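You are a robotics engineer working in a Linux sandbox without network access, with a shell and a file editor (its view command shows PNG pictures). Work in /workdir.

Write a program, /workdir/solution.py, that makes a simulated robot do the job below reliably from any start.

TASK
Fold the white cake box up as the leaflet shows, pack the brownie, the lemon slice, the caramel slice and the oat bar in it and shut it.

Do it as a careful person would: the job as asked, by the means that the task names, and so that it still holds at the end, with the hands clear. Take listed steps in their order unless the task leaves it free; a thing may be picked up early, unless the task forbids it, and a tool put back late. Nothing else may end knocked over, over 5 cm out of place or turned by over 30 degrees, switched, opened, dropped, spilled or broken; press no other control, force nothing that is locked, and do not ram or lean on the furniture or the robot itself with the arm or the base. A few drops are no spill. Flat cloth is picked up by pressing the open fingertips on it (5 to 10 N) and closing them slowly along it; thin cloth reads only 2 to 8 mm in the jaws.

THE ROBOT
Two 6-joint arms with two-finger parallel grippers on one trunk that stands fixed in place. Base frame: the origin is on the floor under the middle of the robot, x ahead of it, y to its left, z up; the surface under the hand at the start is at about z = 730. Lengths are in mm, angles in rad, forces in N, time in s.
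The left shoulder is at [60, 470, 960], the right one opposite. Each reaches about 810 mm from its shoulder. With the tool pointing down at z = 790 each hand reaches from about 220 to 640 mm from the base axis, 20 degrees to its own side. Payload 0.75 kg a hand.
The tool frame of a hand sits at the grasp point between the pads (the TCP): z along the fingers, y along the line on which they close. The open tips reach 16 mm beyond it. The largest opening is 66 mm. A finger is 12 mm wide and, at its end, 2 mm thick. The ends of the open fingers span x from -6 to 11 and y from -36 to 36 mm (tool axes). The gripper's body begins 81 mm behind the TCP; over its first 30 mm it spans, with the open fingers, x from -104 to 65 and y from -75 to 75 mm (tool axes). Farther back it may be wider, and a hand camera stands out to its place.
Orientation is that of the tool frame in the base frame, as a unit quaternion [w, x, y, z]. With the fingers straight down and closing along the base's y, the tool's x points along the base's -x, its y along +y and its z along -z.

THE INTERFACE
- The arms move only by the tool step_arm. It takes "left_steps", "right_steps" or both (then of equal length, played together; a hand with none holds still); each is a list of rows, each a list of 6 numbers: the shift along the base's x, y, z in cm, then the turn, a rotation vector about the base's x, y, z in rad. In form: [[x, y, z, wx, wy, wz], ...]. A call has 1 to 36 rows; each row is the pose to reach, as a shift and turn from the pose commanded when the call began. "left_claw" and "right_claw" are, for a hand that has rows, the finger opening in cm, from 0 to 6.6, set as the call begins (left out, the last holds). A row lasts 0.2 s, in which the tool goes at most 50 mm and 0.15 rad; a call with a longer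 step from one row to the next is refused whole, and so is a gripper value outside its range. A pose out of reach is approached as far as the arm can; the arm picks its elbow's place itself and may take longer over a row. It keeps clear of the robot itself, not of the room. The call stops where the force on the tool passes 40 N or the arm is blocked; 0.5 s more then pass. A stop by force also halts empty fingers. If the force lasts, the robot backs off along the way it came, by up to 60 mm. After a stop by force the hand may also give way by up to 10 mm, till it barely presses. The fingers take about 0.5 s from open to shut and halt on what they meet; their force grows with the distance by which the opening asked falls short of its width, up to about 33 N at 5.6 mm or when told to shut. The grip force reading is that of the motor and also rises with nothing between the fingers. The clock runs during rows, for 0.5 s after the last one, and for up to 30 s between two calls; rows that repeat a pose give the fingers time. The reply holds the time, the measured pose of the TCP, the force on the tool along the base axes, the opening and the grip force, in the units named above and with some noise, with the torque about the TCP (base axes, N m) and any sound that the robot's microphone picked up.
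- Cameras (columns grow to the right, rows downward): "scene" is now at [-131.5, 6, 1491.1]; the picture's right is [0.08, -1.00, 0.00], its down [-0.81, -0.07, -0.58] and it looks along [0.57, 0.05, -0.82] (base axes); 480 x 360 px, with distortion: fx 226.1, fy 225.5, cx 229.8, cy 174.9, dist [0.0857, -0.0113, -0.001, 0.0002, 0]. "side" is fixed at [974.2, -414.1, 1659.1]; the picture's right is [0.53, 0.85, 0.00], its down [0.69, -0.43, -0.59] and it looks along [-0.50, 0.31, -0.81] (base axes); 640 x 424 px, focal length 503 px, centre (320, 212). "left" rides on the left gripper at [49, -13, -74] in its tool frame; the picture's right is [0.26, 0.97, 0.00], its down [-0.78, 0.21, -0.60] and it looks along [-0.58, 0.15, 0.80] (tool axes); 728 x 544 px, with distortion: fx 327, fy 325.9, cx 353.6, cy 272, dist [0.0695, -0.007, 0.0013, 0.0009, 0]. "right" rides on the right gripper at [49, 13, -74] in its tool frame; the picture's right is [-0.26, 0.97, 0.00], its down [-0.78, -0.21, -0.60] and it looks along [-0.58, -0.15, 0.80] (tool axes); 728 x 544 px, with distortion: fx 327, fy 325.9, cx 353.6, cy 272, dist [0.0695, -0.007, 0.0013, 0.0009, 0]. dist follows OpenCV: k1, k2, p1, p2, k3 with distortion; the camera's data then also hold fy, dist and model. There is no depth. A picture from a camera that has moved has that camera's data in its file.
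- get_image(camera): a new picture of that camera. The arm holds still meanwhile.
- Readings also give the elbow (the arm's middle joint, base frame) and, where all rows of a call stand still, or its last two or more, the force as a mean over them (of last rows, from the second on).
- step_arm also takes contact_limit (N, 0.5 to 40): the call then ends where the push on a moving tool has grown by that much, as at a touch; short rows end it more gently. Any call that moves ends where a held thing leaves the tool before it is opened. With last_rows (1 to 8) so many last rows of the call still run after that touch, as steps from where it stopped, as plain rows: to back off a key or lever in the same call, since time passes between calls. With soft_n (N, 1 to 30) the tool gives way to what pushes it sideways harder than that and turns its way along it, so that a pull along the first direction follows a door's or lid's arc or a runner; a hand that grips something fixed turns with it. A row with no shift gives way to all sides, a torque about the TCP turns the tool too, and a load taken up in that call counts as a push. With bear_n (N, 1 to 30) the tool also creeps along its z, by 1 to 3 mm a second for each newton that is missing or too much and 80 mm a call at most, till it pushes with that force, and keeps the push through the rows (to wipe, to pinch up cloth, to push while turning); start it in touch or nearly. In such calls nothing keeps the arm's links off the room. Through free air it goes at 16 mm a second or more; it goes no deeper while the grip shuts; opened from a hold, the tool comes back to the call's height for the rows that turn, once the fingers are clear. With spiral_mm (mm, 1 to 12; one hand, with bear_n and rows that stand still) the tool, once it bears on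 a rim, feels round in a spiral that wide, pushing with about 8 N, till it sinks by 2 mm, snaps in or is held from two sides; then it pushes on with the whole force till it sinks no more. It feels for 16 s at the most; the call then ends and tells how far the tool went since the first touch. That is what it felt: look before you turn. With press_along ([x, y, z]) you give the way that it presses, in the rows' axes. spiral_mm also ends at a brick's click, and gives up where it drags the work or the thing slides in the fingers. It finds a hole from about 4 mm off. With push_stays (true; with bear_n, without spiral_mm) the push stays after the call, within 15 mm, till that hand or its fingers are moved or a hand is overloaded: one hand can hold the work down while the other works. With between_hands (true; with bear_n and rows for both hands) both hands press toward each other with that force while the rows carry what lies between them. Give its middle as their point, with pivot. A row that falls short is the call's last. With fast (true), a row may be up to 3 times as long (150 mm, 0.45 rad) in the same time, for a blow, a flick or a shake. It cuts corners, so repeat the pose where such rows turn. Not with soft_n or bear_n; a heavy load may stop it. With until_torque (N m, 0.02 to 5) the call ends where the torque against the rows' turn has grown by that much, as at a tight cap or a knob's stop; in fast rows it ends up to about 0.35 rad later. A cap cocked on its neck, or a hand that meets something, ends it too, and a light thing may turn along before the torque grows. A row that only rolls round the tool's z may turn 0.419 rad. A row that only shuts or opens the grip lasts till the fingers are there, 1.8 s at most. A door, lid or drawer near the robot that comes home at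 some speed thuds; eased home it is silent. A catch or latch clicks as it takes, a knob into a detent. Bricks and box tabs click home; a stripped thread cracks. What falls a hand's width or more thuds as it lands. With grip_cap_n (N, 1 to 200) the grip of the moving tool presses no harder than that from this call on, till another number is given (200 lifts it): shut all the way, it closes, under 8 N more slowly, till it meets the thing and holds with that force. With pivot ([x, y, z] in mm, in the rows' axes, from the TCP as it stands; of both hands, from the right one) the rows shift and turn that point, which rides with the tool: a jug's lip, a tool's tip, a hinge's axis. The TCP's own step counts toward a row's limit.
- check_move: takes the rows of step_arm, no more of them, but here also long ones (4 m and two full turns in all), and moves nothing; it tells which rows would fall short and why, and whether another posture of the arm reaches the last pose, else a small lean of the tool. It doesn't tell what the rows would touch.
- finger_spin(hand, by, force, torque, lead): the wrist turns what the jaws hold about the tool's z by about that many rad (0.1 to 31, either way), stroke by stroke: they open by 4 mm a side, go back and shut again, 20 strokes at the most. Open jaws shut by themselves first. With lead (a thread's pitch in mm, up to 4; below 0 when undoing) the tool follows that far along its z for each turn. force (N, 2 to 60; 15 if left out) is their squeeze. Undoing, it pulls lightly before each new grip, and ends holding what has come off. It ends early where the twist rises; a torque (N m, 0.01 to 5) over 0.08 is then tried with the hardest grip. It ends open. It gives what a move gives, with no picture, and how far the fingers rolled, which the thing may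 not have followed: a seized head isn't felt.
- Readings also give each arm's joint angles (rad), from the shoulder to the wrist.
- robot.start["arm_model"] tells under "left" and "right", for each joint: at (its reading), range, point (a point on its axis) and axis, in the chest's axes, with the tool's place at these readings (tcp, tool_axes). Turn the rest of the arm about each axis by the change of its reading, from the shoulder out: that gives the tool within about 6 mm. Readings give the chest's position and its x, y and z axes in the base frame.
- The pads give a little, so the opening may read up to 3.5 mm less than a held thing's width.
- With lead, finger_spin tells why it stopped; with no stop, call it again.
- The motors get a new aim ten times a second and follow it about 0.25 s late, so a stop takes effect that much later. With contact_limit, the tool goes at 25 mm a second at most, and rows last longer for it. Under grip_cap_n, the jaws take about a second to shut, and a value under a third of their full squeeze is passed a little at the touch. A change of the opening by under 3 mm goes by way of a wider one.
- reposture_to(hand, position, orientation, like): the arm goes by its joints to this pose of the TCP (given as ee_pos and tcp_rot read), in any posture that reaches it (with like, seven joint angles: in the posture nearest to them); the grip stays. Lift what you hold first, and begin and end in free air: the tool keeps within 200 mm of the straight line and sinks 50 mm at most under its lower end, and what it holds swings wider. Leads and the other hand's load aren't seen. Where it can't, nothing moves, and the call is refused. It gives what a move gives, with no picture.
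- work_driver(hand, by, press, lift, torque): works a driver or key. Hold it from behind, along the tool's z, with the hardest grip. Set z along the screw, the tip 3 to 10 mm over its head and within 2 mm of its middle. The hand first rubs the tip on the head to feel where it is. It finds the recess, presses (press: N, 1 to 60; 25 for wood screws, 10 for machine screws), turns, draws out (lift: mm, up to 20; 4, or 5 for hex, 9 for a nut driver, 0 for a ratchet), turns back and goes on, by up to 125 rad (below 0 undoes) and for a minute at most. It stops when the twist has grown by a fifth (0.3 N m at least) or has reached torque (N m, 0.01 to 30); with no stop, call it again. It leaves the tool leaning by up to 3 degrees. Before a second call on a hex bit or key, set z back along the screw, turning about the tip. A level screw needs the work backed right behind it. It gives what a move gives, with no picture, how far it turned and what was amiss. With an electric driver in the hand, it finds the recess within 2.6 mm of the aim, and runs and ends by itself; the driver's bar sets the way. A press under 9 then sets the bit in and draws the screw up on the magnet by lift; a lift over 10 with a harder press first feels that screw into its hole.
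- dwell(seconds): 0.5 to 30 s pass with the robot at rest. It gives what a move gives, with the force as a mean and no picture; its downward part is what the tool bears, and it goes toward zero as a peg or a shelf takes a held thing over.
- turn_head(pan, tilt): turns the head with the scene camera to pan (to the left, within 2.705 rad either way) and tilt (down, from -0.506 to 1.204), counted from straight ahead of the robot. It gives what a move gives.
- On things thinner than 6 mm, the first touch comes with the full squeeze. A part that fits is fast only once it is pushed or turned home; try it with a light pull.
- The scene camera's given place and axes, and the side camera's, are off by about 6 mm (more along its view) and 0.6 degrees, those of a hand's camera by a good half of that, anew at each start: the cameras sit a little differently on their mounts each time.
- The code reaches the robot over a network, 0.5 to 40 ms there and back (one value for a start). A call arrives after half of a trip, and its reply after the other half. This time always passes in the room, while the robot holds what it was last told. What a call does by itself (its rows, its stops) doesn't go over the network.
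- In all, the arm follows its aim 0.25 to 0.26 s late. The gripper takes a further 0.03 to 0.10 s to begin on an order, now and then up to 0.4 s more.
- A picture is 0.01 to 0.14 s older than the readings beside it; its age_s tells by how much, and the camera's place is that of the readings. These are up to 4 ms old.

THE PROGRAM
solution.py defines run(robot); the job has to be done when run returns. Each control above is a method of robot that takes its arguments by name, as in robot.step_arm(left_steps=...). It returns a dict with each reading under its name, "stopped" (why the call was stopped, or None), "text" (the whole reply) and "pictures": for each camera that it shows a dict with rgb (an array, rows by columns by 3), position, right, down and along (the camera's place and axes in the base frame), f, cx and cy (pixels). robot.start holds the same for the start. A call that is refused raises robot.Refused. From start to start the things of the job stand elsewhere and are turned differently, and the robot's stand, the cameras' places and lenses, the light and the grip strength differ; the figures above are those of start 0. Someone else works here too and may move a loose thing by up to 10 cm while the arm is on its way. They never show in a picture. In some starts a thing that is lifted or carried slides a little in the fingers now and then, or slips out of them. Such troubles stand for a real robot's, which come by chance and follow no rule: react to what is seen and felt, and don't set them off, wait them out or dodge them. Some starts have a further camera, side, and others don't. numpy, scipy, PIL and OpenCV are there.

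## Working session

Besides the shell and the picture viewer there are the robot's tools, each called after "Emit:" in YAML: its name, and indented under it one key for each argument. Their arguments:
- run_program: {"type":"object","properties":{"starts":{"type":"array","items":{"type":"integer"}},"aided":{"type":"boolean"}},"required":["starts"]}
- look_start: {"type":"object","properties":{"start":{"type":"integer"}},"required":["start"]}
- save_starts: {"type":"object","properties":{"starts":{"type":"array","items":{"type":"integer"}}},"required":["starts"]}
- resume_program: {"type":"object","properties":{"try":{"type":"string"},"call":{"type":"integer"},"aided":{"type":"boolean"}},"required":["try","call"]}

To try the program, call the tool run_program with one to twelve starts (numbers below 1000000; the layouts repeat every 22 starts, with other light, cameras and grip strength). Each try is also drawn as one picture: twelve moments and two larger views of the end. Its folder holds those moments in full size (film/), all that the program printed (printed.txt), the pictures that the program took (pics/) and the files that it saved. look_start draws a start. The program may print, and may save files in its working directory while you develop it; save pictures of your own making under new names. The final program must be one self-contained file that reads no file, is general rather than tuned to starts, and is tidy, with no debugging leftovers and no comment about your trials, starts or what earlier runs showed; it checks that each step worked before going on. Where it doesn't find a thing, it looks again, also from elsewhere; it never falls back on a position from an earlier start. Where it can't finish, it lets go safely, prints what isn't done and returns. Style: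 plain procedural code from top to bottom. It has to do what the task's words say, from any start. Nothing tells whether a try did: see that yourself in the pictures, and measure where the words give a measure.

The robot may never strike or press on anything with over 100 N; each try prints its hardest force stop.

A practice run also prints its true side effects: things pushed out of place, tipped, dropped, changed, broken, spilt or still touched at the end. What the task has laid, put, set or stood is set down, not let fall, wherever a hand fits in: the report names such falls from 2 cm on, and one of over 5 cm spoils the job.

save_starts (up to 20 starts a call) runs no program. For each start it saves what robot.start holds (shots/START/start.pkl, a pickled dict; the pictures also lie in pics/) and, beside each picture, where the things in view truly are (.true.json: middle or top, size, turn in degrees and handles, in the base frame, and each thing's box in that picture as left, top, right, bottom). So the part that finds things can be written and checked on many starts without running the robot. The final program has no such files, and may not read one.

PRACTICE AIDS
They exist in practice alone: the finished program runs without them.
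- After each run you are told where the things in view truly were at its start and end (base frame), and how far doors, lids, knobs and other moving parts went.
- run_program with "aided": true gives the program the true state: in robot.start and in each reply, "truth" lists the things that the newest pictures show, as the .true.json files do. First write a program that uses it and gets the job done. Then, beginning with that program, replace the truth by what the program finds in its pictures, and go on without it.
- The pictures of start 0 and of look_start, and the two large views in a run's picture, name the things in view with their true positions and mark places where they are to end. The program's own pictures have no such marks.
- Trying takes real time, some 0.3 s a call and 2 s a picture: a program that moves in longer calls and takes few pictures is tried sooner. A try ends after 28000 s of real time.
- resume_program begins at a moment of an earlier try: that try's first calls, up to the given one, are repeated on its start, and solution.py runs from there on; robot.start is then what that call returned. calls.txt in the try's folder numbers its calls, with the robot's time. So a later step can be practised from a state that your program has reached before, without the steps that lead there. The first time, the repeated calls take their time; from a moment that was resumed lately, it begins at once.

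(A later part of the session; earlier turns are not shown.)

Emit:
run_program:
  starts: [243,244,245,250,251,253,254,255,256,257]
  aided: true

```text
start 243: the program ran to its end; ended at 1296 s after 454 calls; force stops 0; side effects: none; picture: runs/169_start243/film.png
truly, at the start (base frame, mm): white cake box middle [436.0, -12.0, 731.0], turned -164.0 degrees; brownie middle [588.0, 304.0, 746.0], turned 105.0 degrees; white cake box inside top [436.0, -13.0, 733.0], turned -164.0 degrees; lemon slice middle [519.0, 283.0, 744.0], turned 100.0 degrees; caramel slice middle [448.0, 266.0, 745.0], turned 98.0 degrees; oat bar middle [377.0, 258.0, 745.0], turned 104.0 degrees; chimney biscuit middle [518.0, 478.0, 766.0], turned -90.0 degrees; small steel tray middle [483.0, 278.0, 735.0], turned 102.0 degrees; forked tree biscuit middle [566.0, 478.0, 776.0], turned -90.0 degrees; white cake box right side middle [313.0, -46.0, 731.0], turned to 0.0 degrees (shut 90.0, open 0.0); fence biscuit middle [518.0, 563.0, 760.0], turned -90.0 degrees; white cake box right front ear middle [283.0, 63.0, 731.0], turned to -0.0 degrees (shut 90.0, open 0.0); white cake box inner wall middle [390.0, 152.0, 731.0], turned to -0.0 degrees (shut 90.0, open 0.0); snowman biscuit middle [566.0, 563.0, 775.0], turned -90.0 degrees; forked tree biscuit middle [614.0, 478.0, 776.0], turned -90.0 degrees; white cake box front wall middle [406.0, 97.0, 731.0], turned to -0.0 degrees (shut 90.0, open 0.0)
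truly, at the end (base frame, mm): white cake box middle [384.0, -42.0, 731.0], turned -180.0 degrees; brownie middle [330.0, 3.0, 745.0], turned 91.0 degrees; white cake box inside top [384.0, -44.0, 733.0], turned -180.0 degrees; lemon slice middle [332.0, -78.0, 743.0], turned 90.0 degrees; caramel slice middle [386.0, -8.0, 744.0], turned 91.0 degrees; oat bar middle [439.0, -10.0, 744.0], turned 91.0 degrees; chimney biscuit middle [518.0, 478.0, 766.0], turned -90.0 degrees; forked tree biscuit middle [566.0, 478.0, 776.0], turned -90.0 degrees; small steel tray middle [483.0, 278.0, 735.0], turned 102.0 degrees; fence biscuit middle [518.0, 563.0, 760.0], turned -90.0 degrees; snowman biscuit middle [566.0, 563.0, 775.0], turned -90.0 degrees; forked tree biscuit middle [614.0, 478.0, 776.0], turned -90.0 degrees; white cake box back wall middle [384.0, -129.0, 757.0], turned to 89.6 degrees (shut 90.0, open 0.0); white cake box right back ear middle [311.0, -126.0, 757.0], turned to 89.6 degrees (shut 90.0, open 0.0); white cake box left back ear middle [457.0, -125.0, 757.0], turned to 89.6 degrees (shut 90.0, open 0.0); pointed tree biscuit middle [614.0, 563.0, 781.0], turned -90.0 degrees
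truly, parts that move: white cake box right side turns from 90 (shut) to 0 (open) degrees: 0 at the start, 0 to 148 on the way, 89.5 at the end; white cake box right front ear turns from 90 (shut) to 0 (open) degrees: -0 at the start, -27.8 to 149.1 on the way, 89.6 at the end; white cake box inner wall turns from 90 (shut) to 0 (open) degrees: -0 at the start, -0 to 130 on the way, 87.5 at the end; white cake box front wall turns from 90 (shut) to 0 (open) degrees: -0 at the start, -0.1 to 90.6 on the way, 89.4 at the end; white cake box right back ear turns from 90 (shut) to 0 (open) degrees: 0 at the start, -27.8 to 148.4 on the way, 89.6 at the end; white cake box right lid wing turns from 90 (shut) to 0 (open) degrees: 0 at the start, 0 to 162.7 on the way, 90.8 at the end; white cake box lid flap turns from 90 (shut) to 0 (open) degrees: 0 at the start, 0 to 117.8 on the way, 87.6 at the end; white cake box lid turns from 90 (shut) to 0 (open) degrees: 0 at the start, -2 to 92.5 on the way, 92.5 at the end

start 244: the program ran to its end; ended at 1324 s after 478 calls; force stops 0; side effects: none; picture: runs/169_start244/film.png
truly, at the start (base frame, mm): white cake box middle [279.0, -75.0, 731.0], turned 172.0 degrees; brownie middle [284.0, 217.0, 746.0], turned -106.0 degrees; white cake box inside top [279.0, -76.0, 733.0], turned 172.0 degrees; lemon slice middle [354.0, 201.0, 744.0], turned -111.0 degrees; caramel slice middle [423.0, 180.0, 745.0], turned -113.0 degrees; oat bar middle [489.0, 151.0, 745.0], turned -107.0 degrees; chimney biscuit middle [418.0, 428.0, 766.0], turned -90.0 degrees; forked tree biscuit middle [466.0, 428.0, 776.0], turned -90.0 degrees; forked tree biscuit middle [514.0, 428.0, 776.0], turned -90.0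 degrees; snowman biscuit middle [466.0, 513.0, 775.0], turned -90.0 degrees; fence biscuit middle [418.0, 513.0, 760.0], turned -90.0 degrees; pointed tree biscuit middle [514.0, 513.0, 781.0], turned -90.0 degrees; white cake box front wall middle [294.0, 37.0, 731.0], turned to -0.0 degrees (shut 90.0, open 0.0); small biscuit holder middle [490.0, 513.0, 739.0], turned -90.0 degrees; ridge biscuit middle [562.0, 513.0, 766.0], turned -90.0 degrees; white cake box wall top middle [297.0, 65.0, 731.0], turned to -0.0 degrees (shut 90.0, open 0.0)
truly, at the end (base frame, mm): white cake box middle [376.0, -50.0, 731.0], turned 179.0 degrees; brownie middle [431.0, -7.0, 745.0], turned -91.0 degrees; white cake box inside top [376.0, -52.0, 733.0], turned 179.0 degrees; lemon slice middle [378.0, -14.0, 743.0], turned -91.0 degrees; caramel slice middle [376.0, -91.0, 744.0], turned -91.0 degrees; oat bar middle [324.0, -19.0, 744.0], turned -92.0 degrees; chimney biscuit middle [418.0, 428.0, 766.0], turned -90.0 degrees; forked tree biscuit middle [466.0, 428.0, 776.0], turned -90.0 degrees; forked tree biscuit middle [514.0, 428.0, 776.0], turned -90.0 degrees; snowman biscuit middle [466.0, 513.0, 775.0], turned -90.0 degrees; fence biscuit middle [418.0, 513.0, 760.0], turned -90.0 degrees; pointed tree biscuit middle [514.0, 513.0, 781.0], turned -90.0 degrees; small biscuit holder middle [490.0, 513.0, 739.0], turned -90.0 degrees; gingerbread man middle [466.0, 598.0, 774.0], turned -90.0 degrees; ridge biscuit middle [562.0, 513.0, 766.0], turned -90.0 degrees; fence biscuit middle [418.0, 598.0, 760.0], turned -90.0 degrees
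truly, parts that move: white cake box front wall turns from 90 (shut) to 0 (open) degrees: -0 at the start, -0.3 to 90.6 on the way, 89.4 at the end; white cake box wall top turns from 90 (shut) to 0 (open) degrees: -0 at the start, -0.4 to 90.1 on the way, 88.3 at the end; white cake box left lid wing turns from 90 (shut) to 0 (open) degrees: 0 at the start, 0 to 169.2 on the way, 89.7 at the end; white cake box lid flap turns from 90 (shut) to 0 (open) degrees: 0 at the start, 0 to 117.2 on the way, 88.9 at the end; white cake box inner wall turns from 90 (shut) to 0 (open) degrees: -0 at the start, -0 to 132.4 on the way, 90.9 at the end; white cake box left front ear turns from 90 (shut) to 0 (open) degrees: -0 at the start, -29.3 to 147.3 on the way, 89.6 at the end; white cake box left side turns from 90 (shut) to 0 (open) degrees: 0 at the start, 0 to 148.6 on the way, 89.4 at the end; white cake box right side turns from 90 (shut) to 0 (open) degrees: 0 at the start, 0 to 147.4 on the way, 89.4 at the end

start 245: the program ran to its end; ended at 1543 s after 655 calls; force stops 0; side effects: none; picture: runs/169_start245/film.png
truly, at the start (base frame, mm): white cake box middle [353.0, -83.0, 731.0], turned 158.0 degrees; brownie middle [730.0, 280.0, 746.0], turned 89.0 degrees; white cake box inside top [353.0, -84.0, 733.0], turned 158.0 degrees; lemon slice middle [657.0, 278.0, 744.0], turned 84.0 degrees; caramel slice middle [585.0, 281.0, 745.0], turned 82.0 degrees; oat bar middle [514.0, 293.0, 745.0], turned 88.0 degrees; white cake box right side middle [235.0, -36.0, 731.0], turned to 0.0 degrees (shut 90.0, open 0.0); white cake box right front ear middle [276.0, 68.0, 731.0], turned to -0.0 degrees (shut 90.0, open 0.0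); white cake box right back ear middle [194.0, -140.0, 731.0], turned to 0.0 degrees (shut 90.0, open 0.0); white cake box front wall middle [394.0, 22.0, 731.0], turned to -0.0 degrees (shut 90.0, open 0.0); white cake box back wall middle [312.0, -187.0, 731.0], turned to -0.0 degrees (shut 90.0, open 0.0); white cake box wall top middle [405.0, 49.0, 731.0], turned to -0.0 degrees (shut 90.0, open 0.0); white cake box inner wall middle [415.0, 75.0, 731.0], turned to -0.0 degrees (shut 90.0, open 0.0); white cake box left side middle [471.0, -130.0, 731.0], turned to 0.0 degrees (shut 90.0, open 0.0); white cake box left front ear middle [513.0, -25.0, 731.0], turned to -0.0 degrees (shut 90.0, open 0.0); white cake box right lid wing middle [163.0, -247.0, 731.0], turned to 0.0 degrees (shut 90.0, open 0.0)
truly, at the end (base frame, mm): white cake box middle [379.0, -44.0, 731.0], turned -179.0 degrees; brownie middle [383.0, -100.0, 745.0], turned 1.0 degrees; white cake box inside top [379.0, -46.0, 733.0], turned -179.0 degrees; lemon slice middle [727.0, 278.0, 744.0], turned 82.0 degrees; caramel slice middle [585.0, 281.0, 745.0], turned 82.0 degrees; oat bar middle [514.0, 293.0, 745.0], turned 88.0 degrees; white cake box lid flap middle [385.0, -328.0, 841.0], turned to 59.8 degrees (shut 90.0, open 0.0); white cake box lid middle [384.0, -251.0, 787.0], turned to -2.0 degrees (shut 90.0, open 0.0); chimney biscuit middle [468.0, 478.0, 766.0], turned -90.0 degrees; white cake box right lid wing middle [287.0, -248.0, 806.0], turned to 91.1 degrees (shut 90.0, open 0.0); white cake box left lid wing middle [481.0, -244.0, 806.0], turned to 89.4 degrees (shut 90.0, open 0.0); forked tree biscuit middle [516.0, 478.0, 776.0], turned -90.0 degrees; forked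 tree biscuit middle [564.0, 478.0, 776.0], turned -90.0 degrees; fence biscuit middle [468.0, 563.0, 760.0], turned -90.0 degrees; snowman biscuit middle [516.0, 563.0, 775.0], turned -90.0 degrees; pointed tree biscuit middle [564.0, 563.0, 781.0], turned -90.0 degrees
truly, parts that move: white cake box right side turns from 90 (shut) to 0 (open) degrees: 0 at the start, 0 to 148.2 on the way, 89.2 at the end; white cake box right front ear turns from 90 (shut) to 0 (open) degrees: -0 at the start, -27.8 to 150.3 on the way, 89.6 at the end; white cake box right back ear turns from 90 (shut) to 0 (open) degrees: 0 at the start, -28.1 to 149.4 on the way, 86.4 at the end; white cake box front wall turns from 90 (shut) to 0 (open) degrees: -0 at the start, -0.3 to 90.6 on the way, 89.4 at the end; white cake box back wall turns from 90 (shut) to 0 (open) degrees: -0 at the start, -1.6 to 25.8 on the way, 25.8 at the end; white cake box wall top turns from 90 (shut) to 0 (open) degrees: -0 at the start, -0.5 to 90.5 on the way, 88.7 at the end; white cake box inner wall turns from 90 (shut) to 0 (open) degrees: -0 at the start, -0 to 131.9 on the way, 90.5 at the end; white cake box left side turns from 90 (shut) to 0 (open) degrees: 0 at the start, 0 to 148.1 on the way, 89.2 at the end

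start 250: the program ran to its end; ended at 1338 s after 477 calls; force stops 0; side effects: none; picture: runs/169_start250/film.png
truly, at the start (base frame, mm): white cake box middle [343.0, -67.0, 731.0], turned -163.0 degrees; brownie middle [534.0, 229.0, 746.0], turned 98.0 degrees; white cake box inside top [343.0, -69.0, 733.0], turned -163.0 degrees; lemon slice middle [463.0, 215.0, 744.0], turned 93.0 degrees; caramel slice middle [391.0, 206.0, 745.0], turned 91.0 degrees; oat bar middle [319.0, 206.0, 745.0], turned 97.0 degrees; white cake box back wall middle [376.0, -174.0, 731.0], turned to -0.0 degrees (shut 90.0, open 0.0); white cake box right side middle [221.0, -104.0, 731.0], turned to 0.0 degrees (shut 90.0, open 0.0); white cake box front wall middle [310.0, 40.0, 731.0], turned to -0.0 degrees (shut 90.0, open 0.0); white cake box left side middle [465.0, -30.0, 731.0], turned to 0.0 degrees (shut 90.0, open 0.0); white cake box wall top middle [302.0, 68.0, 731.0], turned to -0.0 degrees (shut 90.0, open 0.0); white cake box right back ear middle [254.0, -211.0, 731.0], turned to 0.0 degrees (shut 90.0, open 0.0); white cake box left back ear middle [497.0, -137.0, 731.0], turned to 0.0 degrees (shut 90.0, open 0.0); white cake box right front ear middle [189.0, 4.0, 731.0], turned to -0.0 degrees (shut 90.0, open 0.0); white cake box left front ear middle [432.0, 78.0, 731.0], turned to -0.0 degrees (shut 90.0, open 0.0); white cake box inner wall middle [294.0, 95.0, 731.0], turned to -0.0 degrees (shut 90.0, open 0.0)
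truly, at the end (base frame, mm): white cake box middle [383.0, -44.0, 731.0], turned -180.0 degrees; brownie middle [330.0, 1.0, 745.0], turned 91.0 degrees; white cake box inside top [383.0, -46.0, 733.0], turned -180.0 degrees; lemon slice middle [332.0, -83.0, 743.0], turned 91.0 degrees; caramel slice middle [385.0, -8.0, 744.0], turned 91.0 degrees; oat bar middle [436.0, -13.0, 744.0], turned 90.0 degrees; chimney biscuit middle [468.0, 478.0, 766.0], turned -90.0 degrees; forked tree biscuit middle [516.0, 478.0, 776.0], turned -90.0 degrees; fence biscuit middle [468.0, 563.0, 760.0], turned -90.0 degrees; forked tree biscuit middle [564.0, 478.0, 776.0], turned -90.0 degrees; snowman biscuit middle [516.0, 563.0, 775.0], turned -90.0 degrees; pointed tree biscuit middle [564.0, 563.0, 781.0], turned -90.0 degrees; small steel tray middle [426.0, 214.0, 735.0], turned 95.0 degrees; white cake box back wall middle [384.0, -131.0, 757.0], turned to 90.0 degrees (shut 90.0, open 0.0); small biscuit holder middle [540.0, 563.0, 739.0], turned -90.0 degrees; white cake box left back ear middle [457.0, -127.0, 757.0], turned to 89.6 degrees (shut 90.0, open 0.0)
truly, parts that move: white cake box back wall turns from 90 (shut) to 0 (open) degrees: -0 at the start, -1.4 to 90.5 on the way, 90 at the end; white cake box right side turns from 90 (shut) to 0 (open) degrees: 0 at the start, 0 to 148 on the way, 89.4 at the end; white cake box front wall turns from 90 (shut) to 0 (open) degrees: -0 at the start, -0.1 to 90.6 on the way, 89.4 at the end; white cake box left side turns from 90 (shut) to 0 (open) degrees: 0 at the start, 0 to 148.1 on the way, 89.4 at the end; white cake box wall top turns from 90 (shut) to 0 (open) degrees: -0 at the start, -0.3 to 90 on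 the way, 88.2 at the end; white cake box right back ear turns from 90 (shut) to 0 (open) degrees: 0 at the start, -27.8 to 145.5 on the way, 89.6 at the end; white cake box left back ear turns from 90 (shut) to 0 (open) degrees: 0 at the start, -27.8 to 149.6 on the way, 89.6 at the end; white cake box right front ear turns from 90 (shut) to 0 (open) degrees: -0 at the start, -27.8 to 150.9 on the way, 89.6 at the end

start 251: the program ran to its end; ended at 1375 s after 473 calls; force stops 0; side effects: none; picture: runs/169_start251/film.png
truly, at the start (base frame, mm): white cake box middle [414.0, -52.0, 731.0], turned -152.0 degrees; brownie middle [322.0, 229.0, 746.0], turned -72.0 degrees; white cake box inside top [415.0, -53.0, 733.0], turned -152.0 degrees; lemon slice middle [389.0, 255.0, 744.0], turned -77.0 degrees; caramel slice middle [458.0, 275.0, 745.0], turned -79.0 degrees; oat bar middle [529.0, 288.0, 745.0], turned -73.0 degrees; white cake box right side middle [302.0, -111.0, 731.0], turned to 0.0 degrees (shut 90.0, open 0.0); white cake box right front ear middle [249.0, -12.0, 731.0], turned to -0.0 degrees (shut 90.0, open 0.0); white cake box front wall middle [361.0, 47.0, 731.0], turned to -0.0 degrees (shut 90.0, open 0.0); white cake box wall top middle [348.0, 73.0, 731.0], turned to -0.0 degrees (shut 90.0, open 0.0); white cake box right back ear middle [354.0, -210.0, 731.0], turned to 0.0 degrees (shut 90.0, open 0.0); white cake box back wall middle [467.0, -151.0, 731.0], turned to -0.0 degrees (shut 90.0, open 0.0); small steel tray middle [425.0, 261.0, 735.0], turned -75.0 degrees; white cake box inner wall middle [334.0, 98.0, 731.0], turned to -0.0 degrees (shut 90.0, open 0.0); white cake box left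 side middle [526.0, 8.0, 731.0], turned to 0.0 degrees (shut 90.0, open 0.0); chimney biscuit middle [468.0, 428.0, 766.0], turned -90.0 degrees
truly, at the end (base frame, mm): white cake box middle [381.0, -49.0, 731.0], turned 179.0 degrees; brownie middle [329.0, -94.0, 745.0], turned -90.0 degrees; white cake box inside top [381.0, -50.0, 733.0], turned 179.0 degrees; lemon slice middle [384.0, -14.0, 743.0], turned -91.0 degrees; caramel slice middle [386.0, -92.0, 744.0], turned -90.0 degrees; oat bar middle [331.0, -22.0, 744.0], turned -92.0 degrees; chimney biscuit middle [468.0, 428.0, 766.0], turned -90.0 degrees; forked tree biscuit middle [516.0, 428.0, 776.0], turned -90.0 degrees; fence biscuit middle [468.0, 513.0, 760.0], turned -90.0 degrees; snowman biscuit middle [516.0, 513.0, 775.0], turned -90.0 degrees; forked tree biscuit middle [564.0, 428.0, 776.0], turned -90.0 degrees; small steel tray middle [425.0, 261.0, 735.0], turned -75.0 degrees; pointed tree biscuit middle [564.0, 513.0, 781.0], turned -90.0 degrees; fence biscuit middle [468.0, 598.0, 760.0], turned -90.0 degrees; small biscuit holder middle [540.0, 513.0, 739.0], turned -90.0 degrees; gingerbread man middle [516.0, 598.0, 774.0], turned -90.0 degrees
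truly, parts that move: white cake box right side turns from 90 (shut) to 0 (open) degrees: 0 at the start, 0 to 148.6 on the way, 89.4 at the end; white cake box right front ear turns from 90 (shut) to 0 (open) degrees: -0 at the start, -29.4 to 144.6 on the way, 89.6 at the end; white cake box front wall turns from 90 (shut) to 0 (open) degrees: -0 at the start, -0.2 to 90.6 on the way, 89.4 at the end; white cake box wall top turns from 90 (shut) to 0 (open) degrees: -0 at the start, -0.5 to 87.3 on the way, 86.3 at the end; white cake box right back ear turns from 90 (shut) to 0 (open) degrees: 0 at the start, -29.9 to 152.3 on the way, 89.6 at the end; white cake box back wall turns from 90 (shut) to 0 (open) degrees: -0 at the start, -1.4 to 90.5 on the way, 89.7 at the end; white cake box inner wall turns from 90 (shut) to 0 (open) degrees: -0 at the start, -0 to 128.5 on the way, 92.9 at the end; white cake box left side turns from 90 (shut) to 0 (open) degrees: 0 at the start, 0 to 151.2 on the way, 89.4 at the end

start 253: the program ran to its end; ended at 1483 s after 519 calls; force stops 0; side effects: none; picture: runs/169_start253/film.png
truly, at the start (base frame, mm): white cake box middle [416.0, 4.0, 731.0], turned 170.0 degrees; brownie middle [530.0, 255.0, 746.0], turned 85.0 degrees; white cake box inside top [415.0, 2.0, 733.0], turned 170.0 degrees; lemon slice middle [457.0, 259.0, 744.0], turned 80.0 degrees; caramel slice middle [386.0, 267.0, 745.0], turned 78.0 degrees; oat bar middle [316.0, 285.0, 745.0], turned 84.0 degrees; white cake box right side middle [291.0, 27.0, 731.0], turned to 0.0 degrees (shut 90.0, open 0.0); chimney biscuit middle [468.0, 428.0, 766.0], turned -90.0 degrees; small steel tray middle [422.0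, 267.0, 735.0], turned 82.0 degrees; white cake box right back ear middle [271.0, -83.0, 731.0], turned to 0.0 degrees (shut 90.0, open 0.0); forked tree biscuit middle [516.0, 428.0, 776.0], turned -90.0 degrees; white cake box back wall middle [396.0, -107.0, 731.0], turned to -0.0 degrees (shut 90.0, open 0.0); white cake box right front ear middle [311.0, 137.0, 732.0], turned to 0.0 degrees (shut 90.0, open 0.0); white cake box front wall middle [436.0, 114.0, 731.0], turned to -0.0 degrees (shut 90.0, open 0.0); white cake box wall top middle [441.0, 143.0, 731.0], turned to -0.0 degrees (shut 90.0, open 0.0); white cake box inner wall middle [446.0, 171.0, 732.0], turned to -0.0 degrees (shut 90.0, open 0.0)
truly, at the end (base frame, mm): white cake box middle [378.0, -45.0, 731.0], turned -179.0 degrees; brownie middle [326.0, 1.0, 745.0], turned 91.0 degrees; white cake box inside top [378.0, -46.0, 733.0], turned -179.0 degrees; lemon slice middle [330.0, -82.0, 743.0], turned 91.0 degrees; caramel slice middle [379.0, -7.0, 744.0], turned 90.0 degrees; oat bar middle [430.0, -12.0, 744.0], turned 91.0 degrees; chimney biscuit middle [468.0, 428.0, 766.0], turned -90.0 degrees; forked tree biscuit middle [516.0, 428.0, 776.0], turned -90.0 degrees; fence biscuit middle [468.0, 513.0, 760.0], turned -90.0 degrees; snowman biscuit middle [516.0, 513.0, 775.0], turned -90.0 degrees; forked tree biscuit middle [564.0, 428.0, 776.0], turned -90.0 degrees; small steel tray middle [422.0, 267.0, 735.0], turned 82.0 degrees; pointed tree biscuit middle [564.0, 513.0, 781.0], turned -90.0 degrees; fence biscuit middle [468.0, 598.0, 760.0], turned -90.0 degrees; small biscuit holder middle [540.0, 513.0, 739.0], turned -90.0 degrees; gingerbread man middle [516.0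, 598.0, 774.0], turned -90.0 degrees
truly, parts that move: white cake box right side turns from 90 (shut) to 0 (open) degrees: 0 at the start, 0 to 150.4 on the way, 89.5 at the end; white cake box right back ear turns from 90 (shut) to 0 (open) degrees: 0 at the start, -37.4 to 153.2 on the way, 89.6 at the end; white cake box back wall turns from 90 (shut) to 0 (open) degrees: -0 at the start, -1.5 to 90.5 on the way, 89.9 at the end; white cake box right front ear turns from 90 (shut) to 0 (open) degrees: 0 at the start, -37 to 153.4 on the way, 89.6 at the end; white cake box front wall turns from 90 (shut) to 0 (open) degrees: -0 at the start, -0.2 to 90.6 on the way, 89.6 at the end; white cake box wall top turns from 90 (shut) to 0 (open) degrees: -0 at the start, -0.4 to 80.7 on the way, 78.4 at the end; white cake box inner wall turns from 90 (shut) to 0 (open) degrees: -0 at the start, -0 to 134.9 on the way, 100.6 at the end; white cake box lid flap turns from 90 (shut) to 0 (open) degrees: 0 at the start, 0 to 117 on the way, 87.8 at the end

start 254: the program ran to its end; ended at 1343 s after 481 calls; force stops 0; side effects: none; picture: runs/169_start254/film.png
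truly, at the start (base frame, mm): white cake box middle [413.0, -114.0, 731.0], turned -161.0 degrees; brownie middle [475.0, 212.0, 746.0], turned 73.0 degrees; white cake box inside top [413.0, -115.0, 733.0], turned -161.0 degrees; lemon slice middle [405.0, 230.0, 744.0], turned 68.0 degrees; caramel slice middle [337.0, 254.0, 745.0], turned 66.0 degrees; oat bar middle [272.0, 285.0, 745.0], turned 72.0 degrees; white cake box front wall middle [375.0, -8.0, 731.0], turned to -0.0 degrees (shut 90.0, open 0.0); white cake box wall top middle [366.0, 19.0, 731.0], turned to -0.0 degrees (shut 90.0, open 0.0); white cake box inner wall middle [357.0, 46.0, 731.0], turned to -0.0 degrees (shut 90.0, open 0.0); white cake box right front ear middle [256.0, -49.0, 731.0], turned to -0.0 degrees (shut 90.0, open 0.0); white cake box left front ear middle [495.0, 34.0, 731.0], turned to -0.0 degrees (shut 90.0, open 0.0); chimney biscuit middle [418.0, 478.0, 766.0], turned -90.0 degrees; white cake box right side middle [292.0, -156.0, 731.0], turned to 0.0 degrees (shut 90.0, open 0.0); forked tree biscuit middle [466.0, 478.0, 776.0], turned -90.0 degrees; forked tree biscuit middle [514.0, 478.0, 776.0], turned -90.0 degrees; white cake box left side middle [533.0, -72.0, 731.0], turned to 0.0 degrees (shut 90.0, open 0.0)
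truly, at the end (base frame, mm): white cake box middle [389.0, -42.0, 731.0], turned -180.0 degrees; brownie middle [335.0, 3.0, 745.0], turned 91.0 degrees; white cake box inside top [389.0, -43.0, 733.0], turned -180.0 degrees; lemon slice middle [339.0, -81.0, 743.0], turned 91.0 degrees; caramel slice middle [390.0, -3.0, 744.0], turned 91.0 degrees; oat bar middle [392.0, -75.0, 744.0], turned 91.0 degrees; chimney biscuit middle [418.0, 478.0, 766.0], turned -90.0 degrees; forked tree biscuit middle [466.0, 478.0, 776.0], turned -90.0 degrees; forked tree biscuit middle [514.0, 478.0, 776.0], turned -90.0 degrees; snowman biscuit middle [466.0, 563.0, 775.0], turned -90.0 degrees; fence biscuit middle [418.0, 563.0, 760.0], turned -90.0 degrees; pointed tree biscuit middle [514.0, 563.0, 781.0], turned -90.0 degrees; small steel tray middle [372.0, 246.0, 735.0], turned 70.0 degrees; small biscuit holder middle [490.0, 563.0, 739.0], turned -90.0 degrees; ridge biscuit middle [562.0, 563.0, 766.0], turned -90.0 degrees; gingerbread man middle [466.0, 648.0, 774.0], turned -90.0 degrees
truly, parts that move: white cake box front wall turns from 90 (shut) to 0 (open) degrees: -0 at the start, -0.3 to 90.6 on the way, 89.4 at the end; white cake box wall top turns from 90 (shut) to 0 (open) degrees: -0 at the start, -0.7 to 91.1 on the way, 89.8 at the end; white cake box inner wall turns from 90 (shut) to 0 (open) degrees: -0 at the start, -0 to 128.2 on the way, 89.4 at the end; white cake box right front ear turns from 90 (shut) to 0 (open) degrees: -0 at the start, -32.9 to 152 on the way, 89.6 at the end; white cake box left front ear turns from 90 (shut) to 0 (open) degrees: -0 at the start, -27.8 to 147.5 on the way, 89.6 at the end; white cake box right side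 turns from 90 (shut) to 0 (open) degrees: 0 at the start, 0 to 149.4 on the way, 89.5 at the end; white cake box left side turns from 90 (shut) to 0 (open) degrees: 0 at the start, 0 to 148.2 on the way, 89.5 at the end; white cake box right lid wing turns from 90 (shut) to 0 (open) degrees: 0 at the start, 0 to 160.5 on the way, 90.7 at the end

start 255: the program ran to its end; ended at 1266 s after 437 calls; force stops 0; side effects: none; picture: runs/169_start255/film.png
truly, at the start (base frame, mm): white cake box middle [426.0, -54.0, 731.0], turned -171.0 degrees; brownie middle [276.0, 260.0, 746.0], turned -93.0 degrees; white cake box inside top [426.0, -56.0, 733.0], turned -171.0 degrees; lemon slice middle [348.0, 259.0, 744.0], turned -98.0 degrees; caramel slice middle [420.0, 253.0, 745.0], turned -100.0 degrees; oat bar middle [491.0, 239.0, 745.0], turned -94.0 degrees; white cake box right side middle [300.0, -75.0, 731.0], turned to 0.0 degrees (shut 90.0, open 0.0); white cake box right back ear middle [319.0, -185.0, 731.0], turned to 0.0 degrees (shut 90.0, open 0.0); white cake box right front ear middle [282.0, 36.0, 731.0], turned to -0.0 degrees (shut 90.0, open 0.0); white cake box back wall middle [444.0, -165.0, 731.0], turned to -0.0 degrees (shut 90.0, open 0.0); small steel tray middle [383.0, 252.0, 735.0], turned -96.0 degrees; white cake box front wall middle [407.0, 57.0, 731.0], turned to -0.0 degrees (shut 90.0, open 0.0); white cake box wall top middle [402.0, 85.0, 731.0], turned to -0.0 degrees (shut 90.0, open 0.0); chimney biscuit middle [468.0, 478.0, 766.0], turned -90.0 degrees; white cake box inner wall middle [398.0, 113.0, 731.0], turned to -0.0 degrees (shut 90.0, open 0.0); white cake box left side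 middle [551.0, -33.0, 731.0], turned to 0.0 degrees (shut 90.0, open 0.0)
truly, at the end (base frame, mm): white cake box middle [384.0, -46.0, 731.0], turned -180.0 degrees; brownie middle [438.0, -1.0, 745.0], turned -90.0 degrees; white cake box inside top [384.0, -48.0, 733.0], turned -180.0 degrees; lemon slice middle [386.0, -9.0, 743.0], turned -89.0 degrees; caramel slice middle [388.0, -86.0, 744.0], turned -90.0 degrees; oat bar middle [333.0, -16.0, 744.0], turned -89.0 degrees; chimney biscuit middle [468.0, 478.0, 766.0], turned -90.0 degrees; forked tree biscuit middle [516.0, 478.0, 776.0], turned -90.0 degrees; fence biscuit middle [468.0, 563.0, 760.0], turned -90.0 degrees; forked tree biscuit middle [564.0, 478.0, 776.0], turned -90.0 degrees; snowman biscuit middle [516.0, 563.0, 775.0], turned -90.0 degrees; small steel tray middle [383.0, 252.0, 735.0], turned -96.0 degrees; pointed tree biscuit middle [564.0, 563.0, 781.0], turned -90.0 degrees; white cake box back wall middle [385.0, -133.0, 757.0], turned to 89.9 degrees (shut 90.0, open 0.0); small biscuit holder middle [540.0, 563.0, 739.0], turned -90.0 degrees; white cake box left back ear middle [458.0, -129.0, 757.0], turned to 89.6 degrees (shut 90.0, open 0.0)
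truly, parts that move: white cake box right side turns from 90 (shut) to 0 (open) degrees: 0 at the start, 0 to 148.2 on the way, 89.4 at the end; white cake box right back ear turns from 90 (shut) to 0 (open) degrees: 0 at the start, -28.2 to 152.1 on the way, 89.6 at the end; white cake box right front ear turns from 90 (shut) to 0 (open) degrees: -0 at the start, -27.9 to 148.6 on the way, 89.6 at the end; white cake box back wall turns from 90 (shut) to 0 (open) degrees: -0 at the start, -0.8 to 90.5 on the way, 89.9 at the end; white cake box front wall turns from 90 (shut) to 0 (open) degrees: -0 at the start, -0.2 to 90.6 on the way, 89.5 at the end; white cake box wall top turns from 90 (shut) to 0 (open) degrees: -0 at the start, -0.3 to 84.8 on the way, 84.2 at the end; white cake box inner wall turns from 90 (shut) to 0 (open) degrees: -0 at the start, -0 to 131.2 on the way, 95 at the end; white cake box left side turns from 90 (shut) to 0 (open) degrees: 0 at the start, 0 to 148.8 on the way, 89.4 at the end

start 256: the program ran to its end; ended at 1330 s after 479 calls; force stops 0; side effects: none; picture: runs/169_start256/film.png
truly, at the start (base frame, mm): white cake box middle [338.0, -112.0, 731.0], turned -171.0 degrees; brownie middle [503.0, 244.0, 746.0], turned 107.0 degrees; white cake box inside top [338.0, -114.0, 733.0], turned -171.0 degrees; lemon slice middle [435.0, 220.0, 744.0], turned 102.0 degrees; caramel slice middle [366.0, 200.0, 745.0], turned 100.0 degrees; oat bar middle [294.0, 190.0, 745.0], turned 106.0 degrees; white cake box front wall middle [321.0, -1.0, 731.0], turned to -0.0 degrees (shut 90.0, open 0.0); white cake box wall top middle [317.0, 27.0, 731.0], turned to -0.0 degrees (shut 90.0,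 open 0.0); white cake box back wall middle [355.0, -223.0, 731.0], turned to -0.0 degrees (shut 90.0, open 0.0); white cake box left side middle [464.0, -93.0, 731.0], turned to 0.0 degrees (shut 90.0, open 0.0); white cake box right side middle [212.0, -131.0, 731.0], turned to 0.0 degrees (shut 90.0, open 0.0); white cake box inner wall middle [313.0, 55.0, 731.0], turned to -0.0 degrees (shut 90.0, open 0.0); white cake box left front ear middle [447.0, 18.0, 731.0], turned to -0.0 degrees (shut 90.0, open 0.0); white cake box right front ear middle [196.0, -20.0, 731.0], turned to -0.0 degrees (shut 90.0, open 0.0); small steel tray middle [400.0, 214.0, 735.0], turned 104.0 degrees; white cake box left back ear middle [480.0, -204.0, 731.0], turned to 0.0 degrees (shut 90.0, open 0.0)
truly, at the end (base frame, mm): white cake box middle [379.0, -44.0, 731.0], turned 179.0 degrees; brownie middle [327.0, -2.0, 745.0], turned 90.0 degrees; white cake box inside top [379.0, -46.0, 733.0], turned 179.0 degrees; lemon slice middle [327.0, -83.0, 743.0], turned 90.0 degrees; caramel slice middle [383.0, -7.0, 744.0], turned 90.0 degrees; oat bar middle [383.0, -80.0, 744.0], turned 90.0 degrees; chimney biscuit middle [468.0, 428.0, 766.0], turned -90.0 degrees; forked tree biscuit middle [516.0, 428.0, 776.0], turned -90.0 degrees; fence biscuit middle [468.0, 513.0, 760.0], turned -90.0 degrees; snowman biscuit middle [516.0, 513.0, 775.0], turned -90.0 degrees; forked tree biscuit middle [564.0, 428.0, 776.0], turned -90.0 degrees; pointed tree biscuit middle [564.0, 513.0, 781.0], turned -90.0 degrees; fence biscuit middle [468.0, 598.0, 760.0], turned -90.0 degrees; small biscuit holder middle [540.0, 513.0, 739.0], turned -90.0 degrees; gingerbread man middle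 [516.0, 598.0, 774.0], turned -90.0 degrees; small steel tray middle [400.0, 214.0, 735.0], turned 104.0 degrees
truly, parts that move: white cake box front wall turns from 90 (shut) to 0 (open) degrees: -0 at the start, -0.1 to 90.6 on the way, 89.5 at the end; white cake box wall top turns from 90 (shut) to 0 (open) degrees: -0 at the start, -0.4 to 86.2 on the way, 84.1 at the end; white cake box back wall turns from 90 (shut) to 0 (open) degrees: -0 at the start, -1 to 90.5 on the way, 90 at the end; white cake box left side turns from 90 (shut) to 0 (open) degrees: 0 at the start, 0 to 148.4 on the way, 89.4 at the end; white cake box right side turns from 90 (shut) to 0 (open) degrees: 0 at the start, 0 to 148.3 on the way, 89.4 at the end; white cake box inner wall turns from 90 (shut) to 0 (open) degrees: -0 at the start, -0 to 133.9 on the way, 95.1 at the end; white cake box left front ear turns from 90 (shut) to 0 (open) degrees: -0 at the start, -28.4 to 148.1 on the way, 89.6 at the end; white cake box right front ear turns from 90 (shut) to 0 (open) degrees: -0 at the start, -28.4 to 149.9 on the way, 89.6 at the end

start 257: the program ran to its end; ended at 1291 s after 467 calls; force stops 0; side effects: none; picture: runs/169_start257/film.png
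truly, at the start (base frame, mm): white cake box middle [396.0, -79.0, 731.0], turned 161.0 degrees; brownie middle [269.0, 283.0, 746.0], turned -95.0 degrees; white cake box inside top [395.0, -80.0, 733.0], turned 161.0 degrees; lemon slice middle [341.0, 281.0, 744.0], turned -100.0 degrees; caramel slice middle [413.0, 273.0, 745.0], turned -102.0 degrees; oat bar middle [483.0, 257.0, 745.0], turned -96.0 degrees; chimney biscuit middle [468.0, 478.0, 766.0], turned -90.0 degrees; forked tree biscuit middle [516.0, 478.0, 776.0], turned -90.0 degrees; fence biscuit middle [468.0, 563.0, 760.0], turned -90.0 degrees; snowman biscuit middle [516.0, 563.0, 775.0], turned -90.0 degrees; forked tree biscuit middle [564.0, 478.0, 776.0], turned -90.0 degrees; pointed tree biscuit middle [564.0, 563.0, 781.0], turned -90.0 degrees; white cake box right side middle [276.0, -37.0, 731.0], turned to 0.0 degrees (shut 90.0, open 0.0); white cake box right front ear middle [312.0, 69.0, 731.0], turned to -0.0 degrees (shut 90.0, open 0.0); fence biscuit middle [468.0, 648.0, 760.0], turned -90.0 degrees; small biscuit holder middle [540.0, 563.0, 739.0], turned -90.0 degrees
truly, at the end (base frame, mm): white cake box middle [383.0, -49.0, 731.0], turned 179.0 degrees; brownie middle [438.0, -4.0, 745.0], turned -91.0 degrees; white cake box inside top [383.0, -51.0, 733.0], turned 179.0 degrees; lemon slice middle [385.0, -12.0, 743.0], turned -90.0 degrees; caramel slice middle [385.0, -87.0, 744.0], turned -91.0 degrees; oat bar middle [332.0, -19.0, 744.0], turned -91.0 degrees; chimney biscuit middle [468.0, 478.0, 766.0], turned -90.0 degrees; forked tree biscuit middle [516.0, 478.0, 776.0], turned -90.0 degrees; small steel tray middle [377.0, 273.0, 735.0],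 turned -98.0 degrees; forked tree biscuit middle [564.0, 478.0, 776.0], turned -90.0 degrees; fence biscuit middle [468.0, 563.0, 760.0], turned -90.0 degrees; snowman biscuit middle [516.0, 563.0, 775.0], turned -90.0 degrees; pointed tree biscuit middle [564.0, 563.0, 781.0], turned -90.0 degrees; white cake box back wall middle [381.0, -137.0, 757.0], turned to 88.4 degrees (shut 90.0, open 0.0); small biscuit holder middle [540.0, 563.0, 739.0], turned -90.0 degrees; white cake box left back ear middle [454.0, -134.0, 757.0], turned to 89.5 degrees (shut 90.0, open 0.0)
truly, parts that move: white cake box right side turns from 90 (shut) to 0 (open) degrees: 0 at the start, 0 to 149.1 on the way, 89.6 at the end; white cake box right front ear turns from 90 (shut) to 0 (open) degrees: -0 at the start, -31.6 to 149.5 on the way, 89.6 at the end; white cake box left lid wing turns from 90 (shut) to 0 (open) degrees: 0 at the start, 0 to 165 on the way, 89.2 at the end; white cake box lid flap turns from 90 (shut) to 0 (open) degrees: 0 at the start, 0 to 113.8 on the way, 86.3 at the end; white cake box lid turns from 90 (shut) to 0 (open) degrees: 0 at the start, -1.9 to 93.6 on the way, 93.6 at the end; white cake box left back ear turns from 90 (shut) to 0 (open) degrees: 0 at the start, -29 to 146.6 on the way, 89.5 at the end; white cake box inner wall turns from 90 (shut) to 0 (open) degrees: -0 at the start, -0 to 134.6 on the way, 86.5 at the end; white cake box wall top turns from 90 (shut) to 0 (open) degrees: -0 at the start, -1 to 94.7 on the way, 92.7 at the end
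```

```bash
cd /workdir; cat runs/169_start245/log.txt | tr -s ' ' | cut -c1-200 | sed -n '/ pack/,$p' | sed 's/th=.*x=/x=/' ; grep -n -A8 'lock_front' runs/169_start253/log.txt | tr -s ' ' | cut -c1-200 | tail -40
```

```text
372: pack
376: see x=381 y=-45 | err T-3 I+3
378: move_cake brownie
393: see x=381 y=-45 | err T-3 I+3
395: move_cake lemon slice
404: STOP stopped in row 4 (left hand): the held thing left the tool; the commanded pose is now the measured one
419: see x=382 y=-45 | err T-3 I+3 x+3
421: move_cake lemon slice
427: see x=381 y=-45 | err T-3 I+3
429: move_cake lemon slice
434: left hand out of reach, approached as far as the arm can: row 4 (row 4: joint 2 at its end (1 is at the shoulder); short by 7.0 mm and 0.0 rad)
438: left hand out of reach, approached as far as the arm can: row 4 (row 4: the arm is stretched; short by 3.0 mm and 0.0 rad)
450: see x=381 y=-44 | err T-3 I+3 Ebn-3
452: move_cake lemon slice
457: left hand out of reach, approached as far as the arm can: row 3 (row 3: joint 2 at its end (1 is at the shoulder); short by 7.0 mm and 0.0 rad)
471: see x=381 y=-43 | err T-3 I+3 Ebn-4
473: move_cake lemon slice
478: left hand out of reach, approached as far as the arm can: row 1 (row 1: joint 2 at its end (1 is at the shoulder); short by 6.0 mm and 0.017 rad)
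492: see x=381 y=-43 | err T-3 I+3 Ebn-3
494: move_cake lemon slice
499: left hand out of reach, approached as far as the arm can: row 4 (row 4: joint 2 at its end (1 is at the shoulder); short by 7.0 mm and 0.0 rad)
513: see x=381 y=-43 | err T-3 I+3 Fl-3 Ebn-4 Ebf-3
515: move_cake lemon slice
520: left hand out of reach, approached as far as the arm can: row 5 (row 5: joint 2 at its end (1 is at the shoulder); short by 7.0 mm and 0.0 rad)
534: see x=382 y=-45 | err T-3 I+3 x+3
536: move_cake lemon slice
541: left hand out of reach, approached as far as the arm can: row 1 (row 1: joint 2 at its end (1 is at the shoulder); short by 6.0 mm and 0.017 rad)
555: see x=381 y=-44 | err T-3 I+3 Ebn-3
557: move_cake lemon slice
562: left hand out of reach, approached as far as the arm can: row 3 (row 3: joint 2 at its end (1 is at the shoulder); short by 8.0 mm and 0.0 rad)
576: see x=381 y=-42 | err T-3 I+3 Fl-3 Ebn-4 Ebf-3
578: move_cake lemon slice
580: cake err lemon slice [-10.9 2.5 1.4] 14
584: see x=381 y=-42 | err T-3 I+3 Fl-3 Ebn-4 Ebf-3
586: move_cake lemon slice
591: left hand out of reach, approached as far as the arm can: row 4 (row 4: joint 2 at its end (1 is at the shoulder); short by 8.0 mm and 0.0 rad)
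605: see x=381 y=-43 | err T-3 I+3 Fl-4 Ebn-4 Ebf-3
607: move_cake lemon slice
612: left hand out of reach, approached as far as the arm can: row 3 (row 3: joint 2 at its end (1 is at the shoulder); short by 7.0 mm and 0.0 rad)
626: see x=381 y=-42 | err T-3 I+3 Fl-4 Ebn-4 Ebf-3
628: move_cake lemon slice
633: left hand out of reach, approached as far as the arm can: row 4 (row 4: joint 2 at its end (1 is at the shoulder); short by 7.0 mm and 0.0 rad)
645: Not finished: not packed: lemon slice, caramel slice, oat bar. Not done: packing the cakes, shutting the lid.
50:232: lock_front
51-240: STOP stopped in row 1 (left hand): the held thing left the tool; the commanded pose is now the measured one
52-250: heard: click, click
53-270: see th=3 F=89 T=86 I=94 B=0 L=-0 Fl=0 Sn=91 Efn=90 Ebn=92 Wn=0 Sf=90 Eff=90 Ebf=89 Wf=0 x=366 y=-141 | err T+7 I-6 Ebn+3 x+4
54-270: seat_front
55-274: fold_lid
56-276: carry_box
57-283: see th=-0 F=90 T=86 I=94 B=0 L=-1 Fl=0 Sn=89 Efn=90 Ebn=88 Wn=0 Sf=89 Eff=90 Ebf=86 Wf=0 x=408 y=-56 | err T+7 I-6 x+5
58-285: see th=-0 F=90 T=86 I=94 B=-1 L=0 Fl=0 Sn=90 Efn=90 Ebn=87 Wn=2 Sf=90 Eff=90 Ebf=86 Wf=0 x=408 y=-55 | err T+7 I-6 x+5
```

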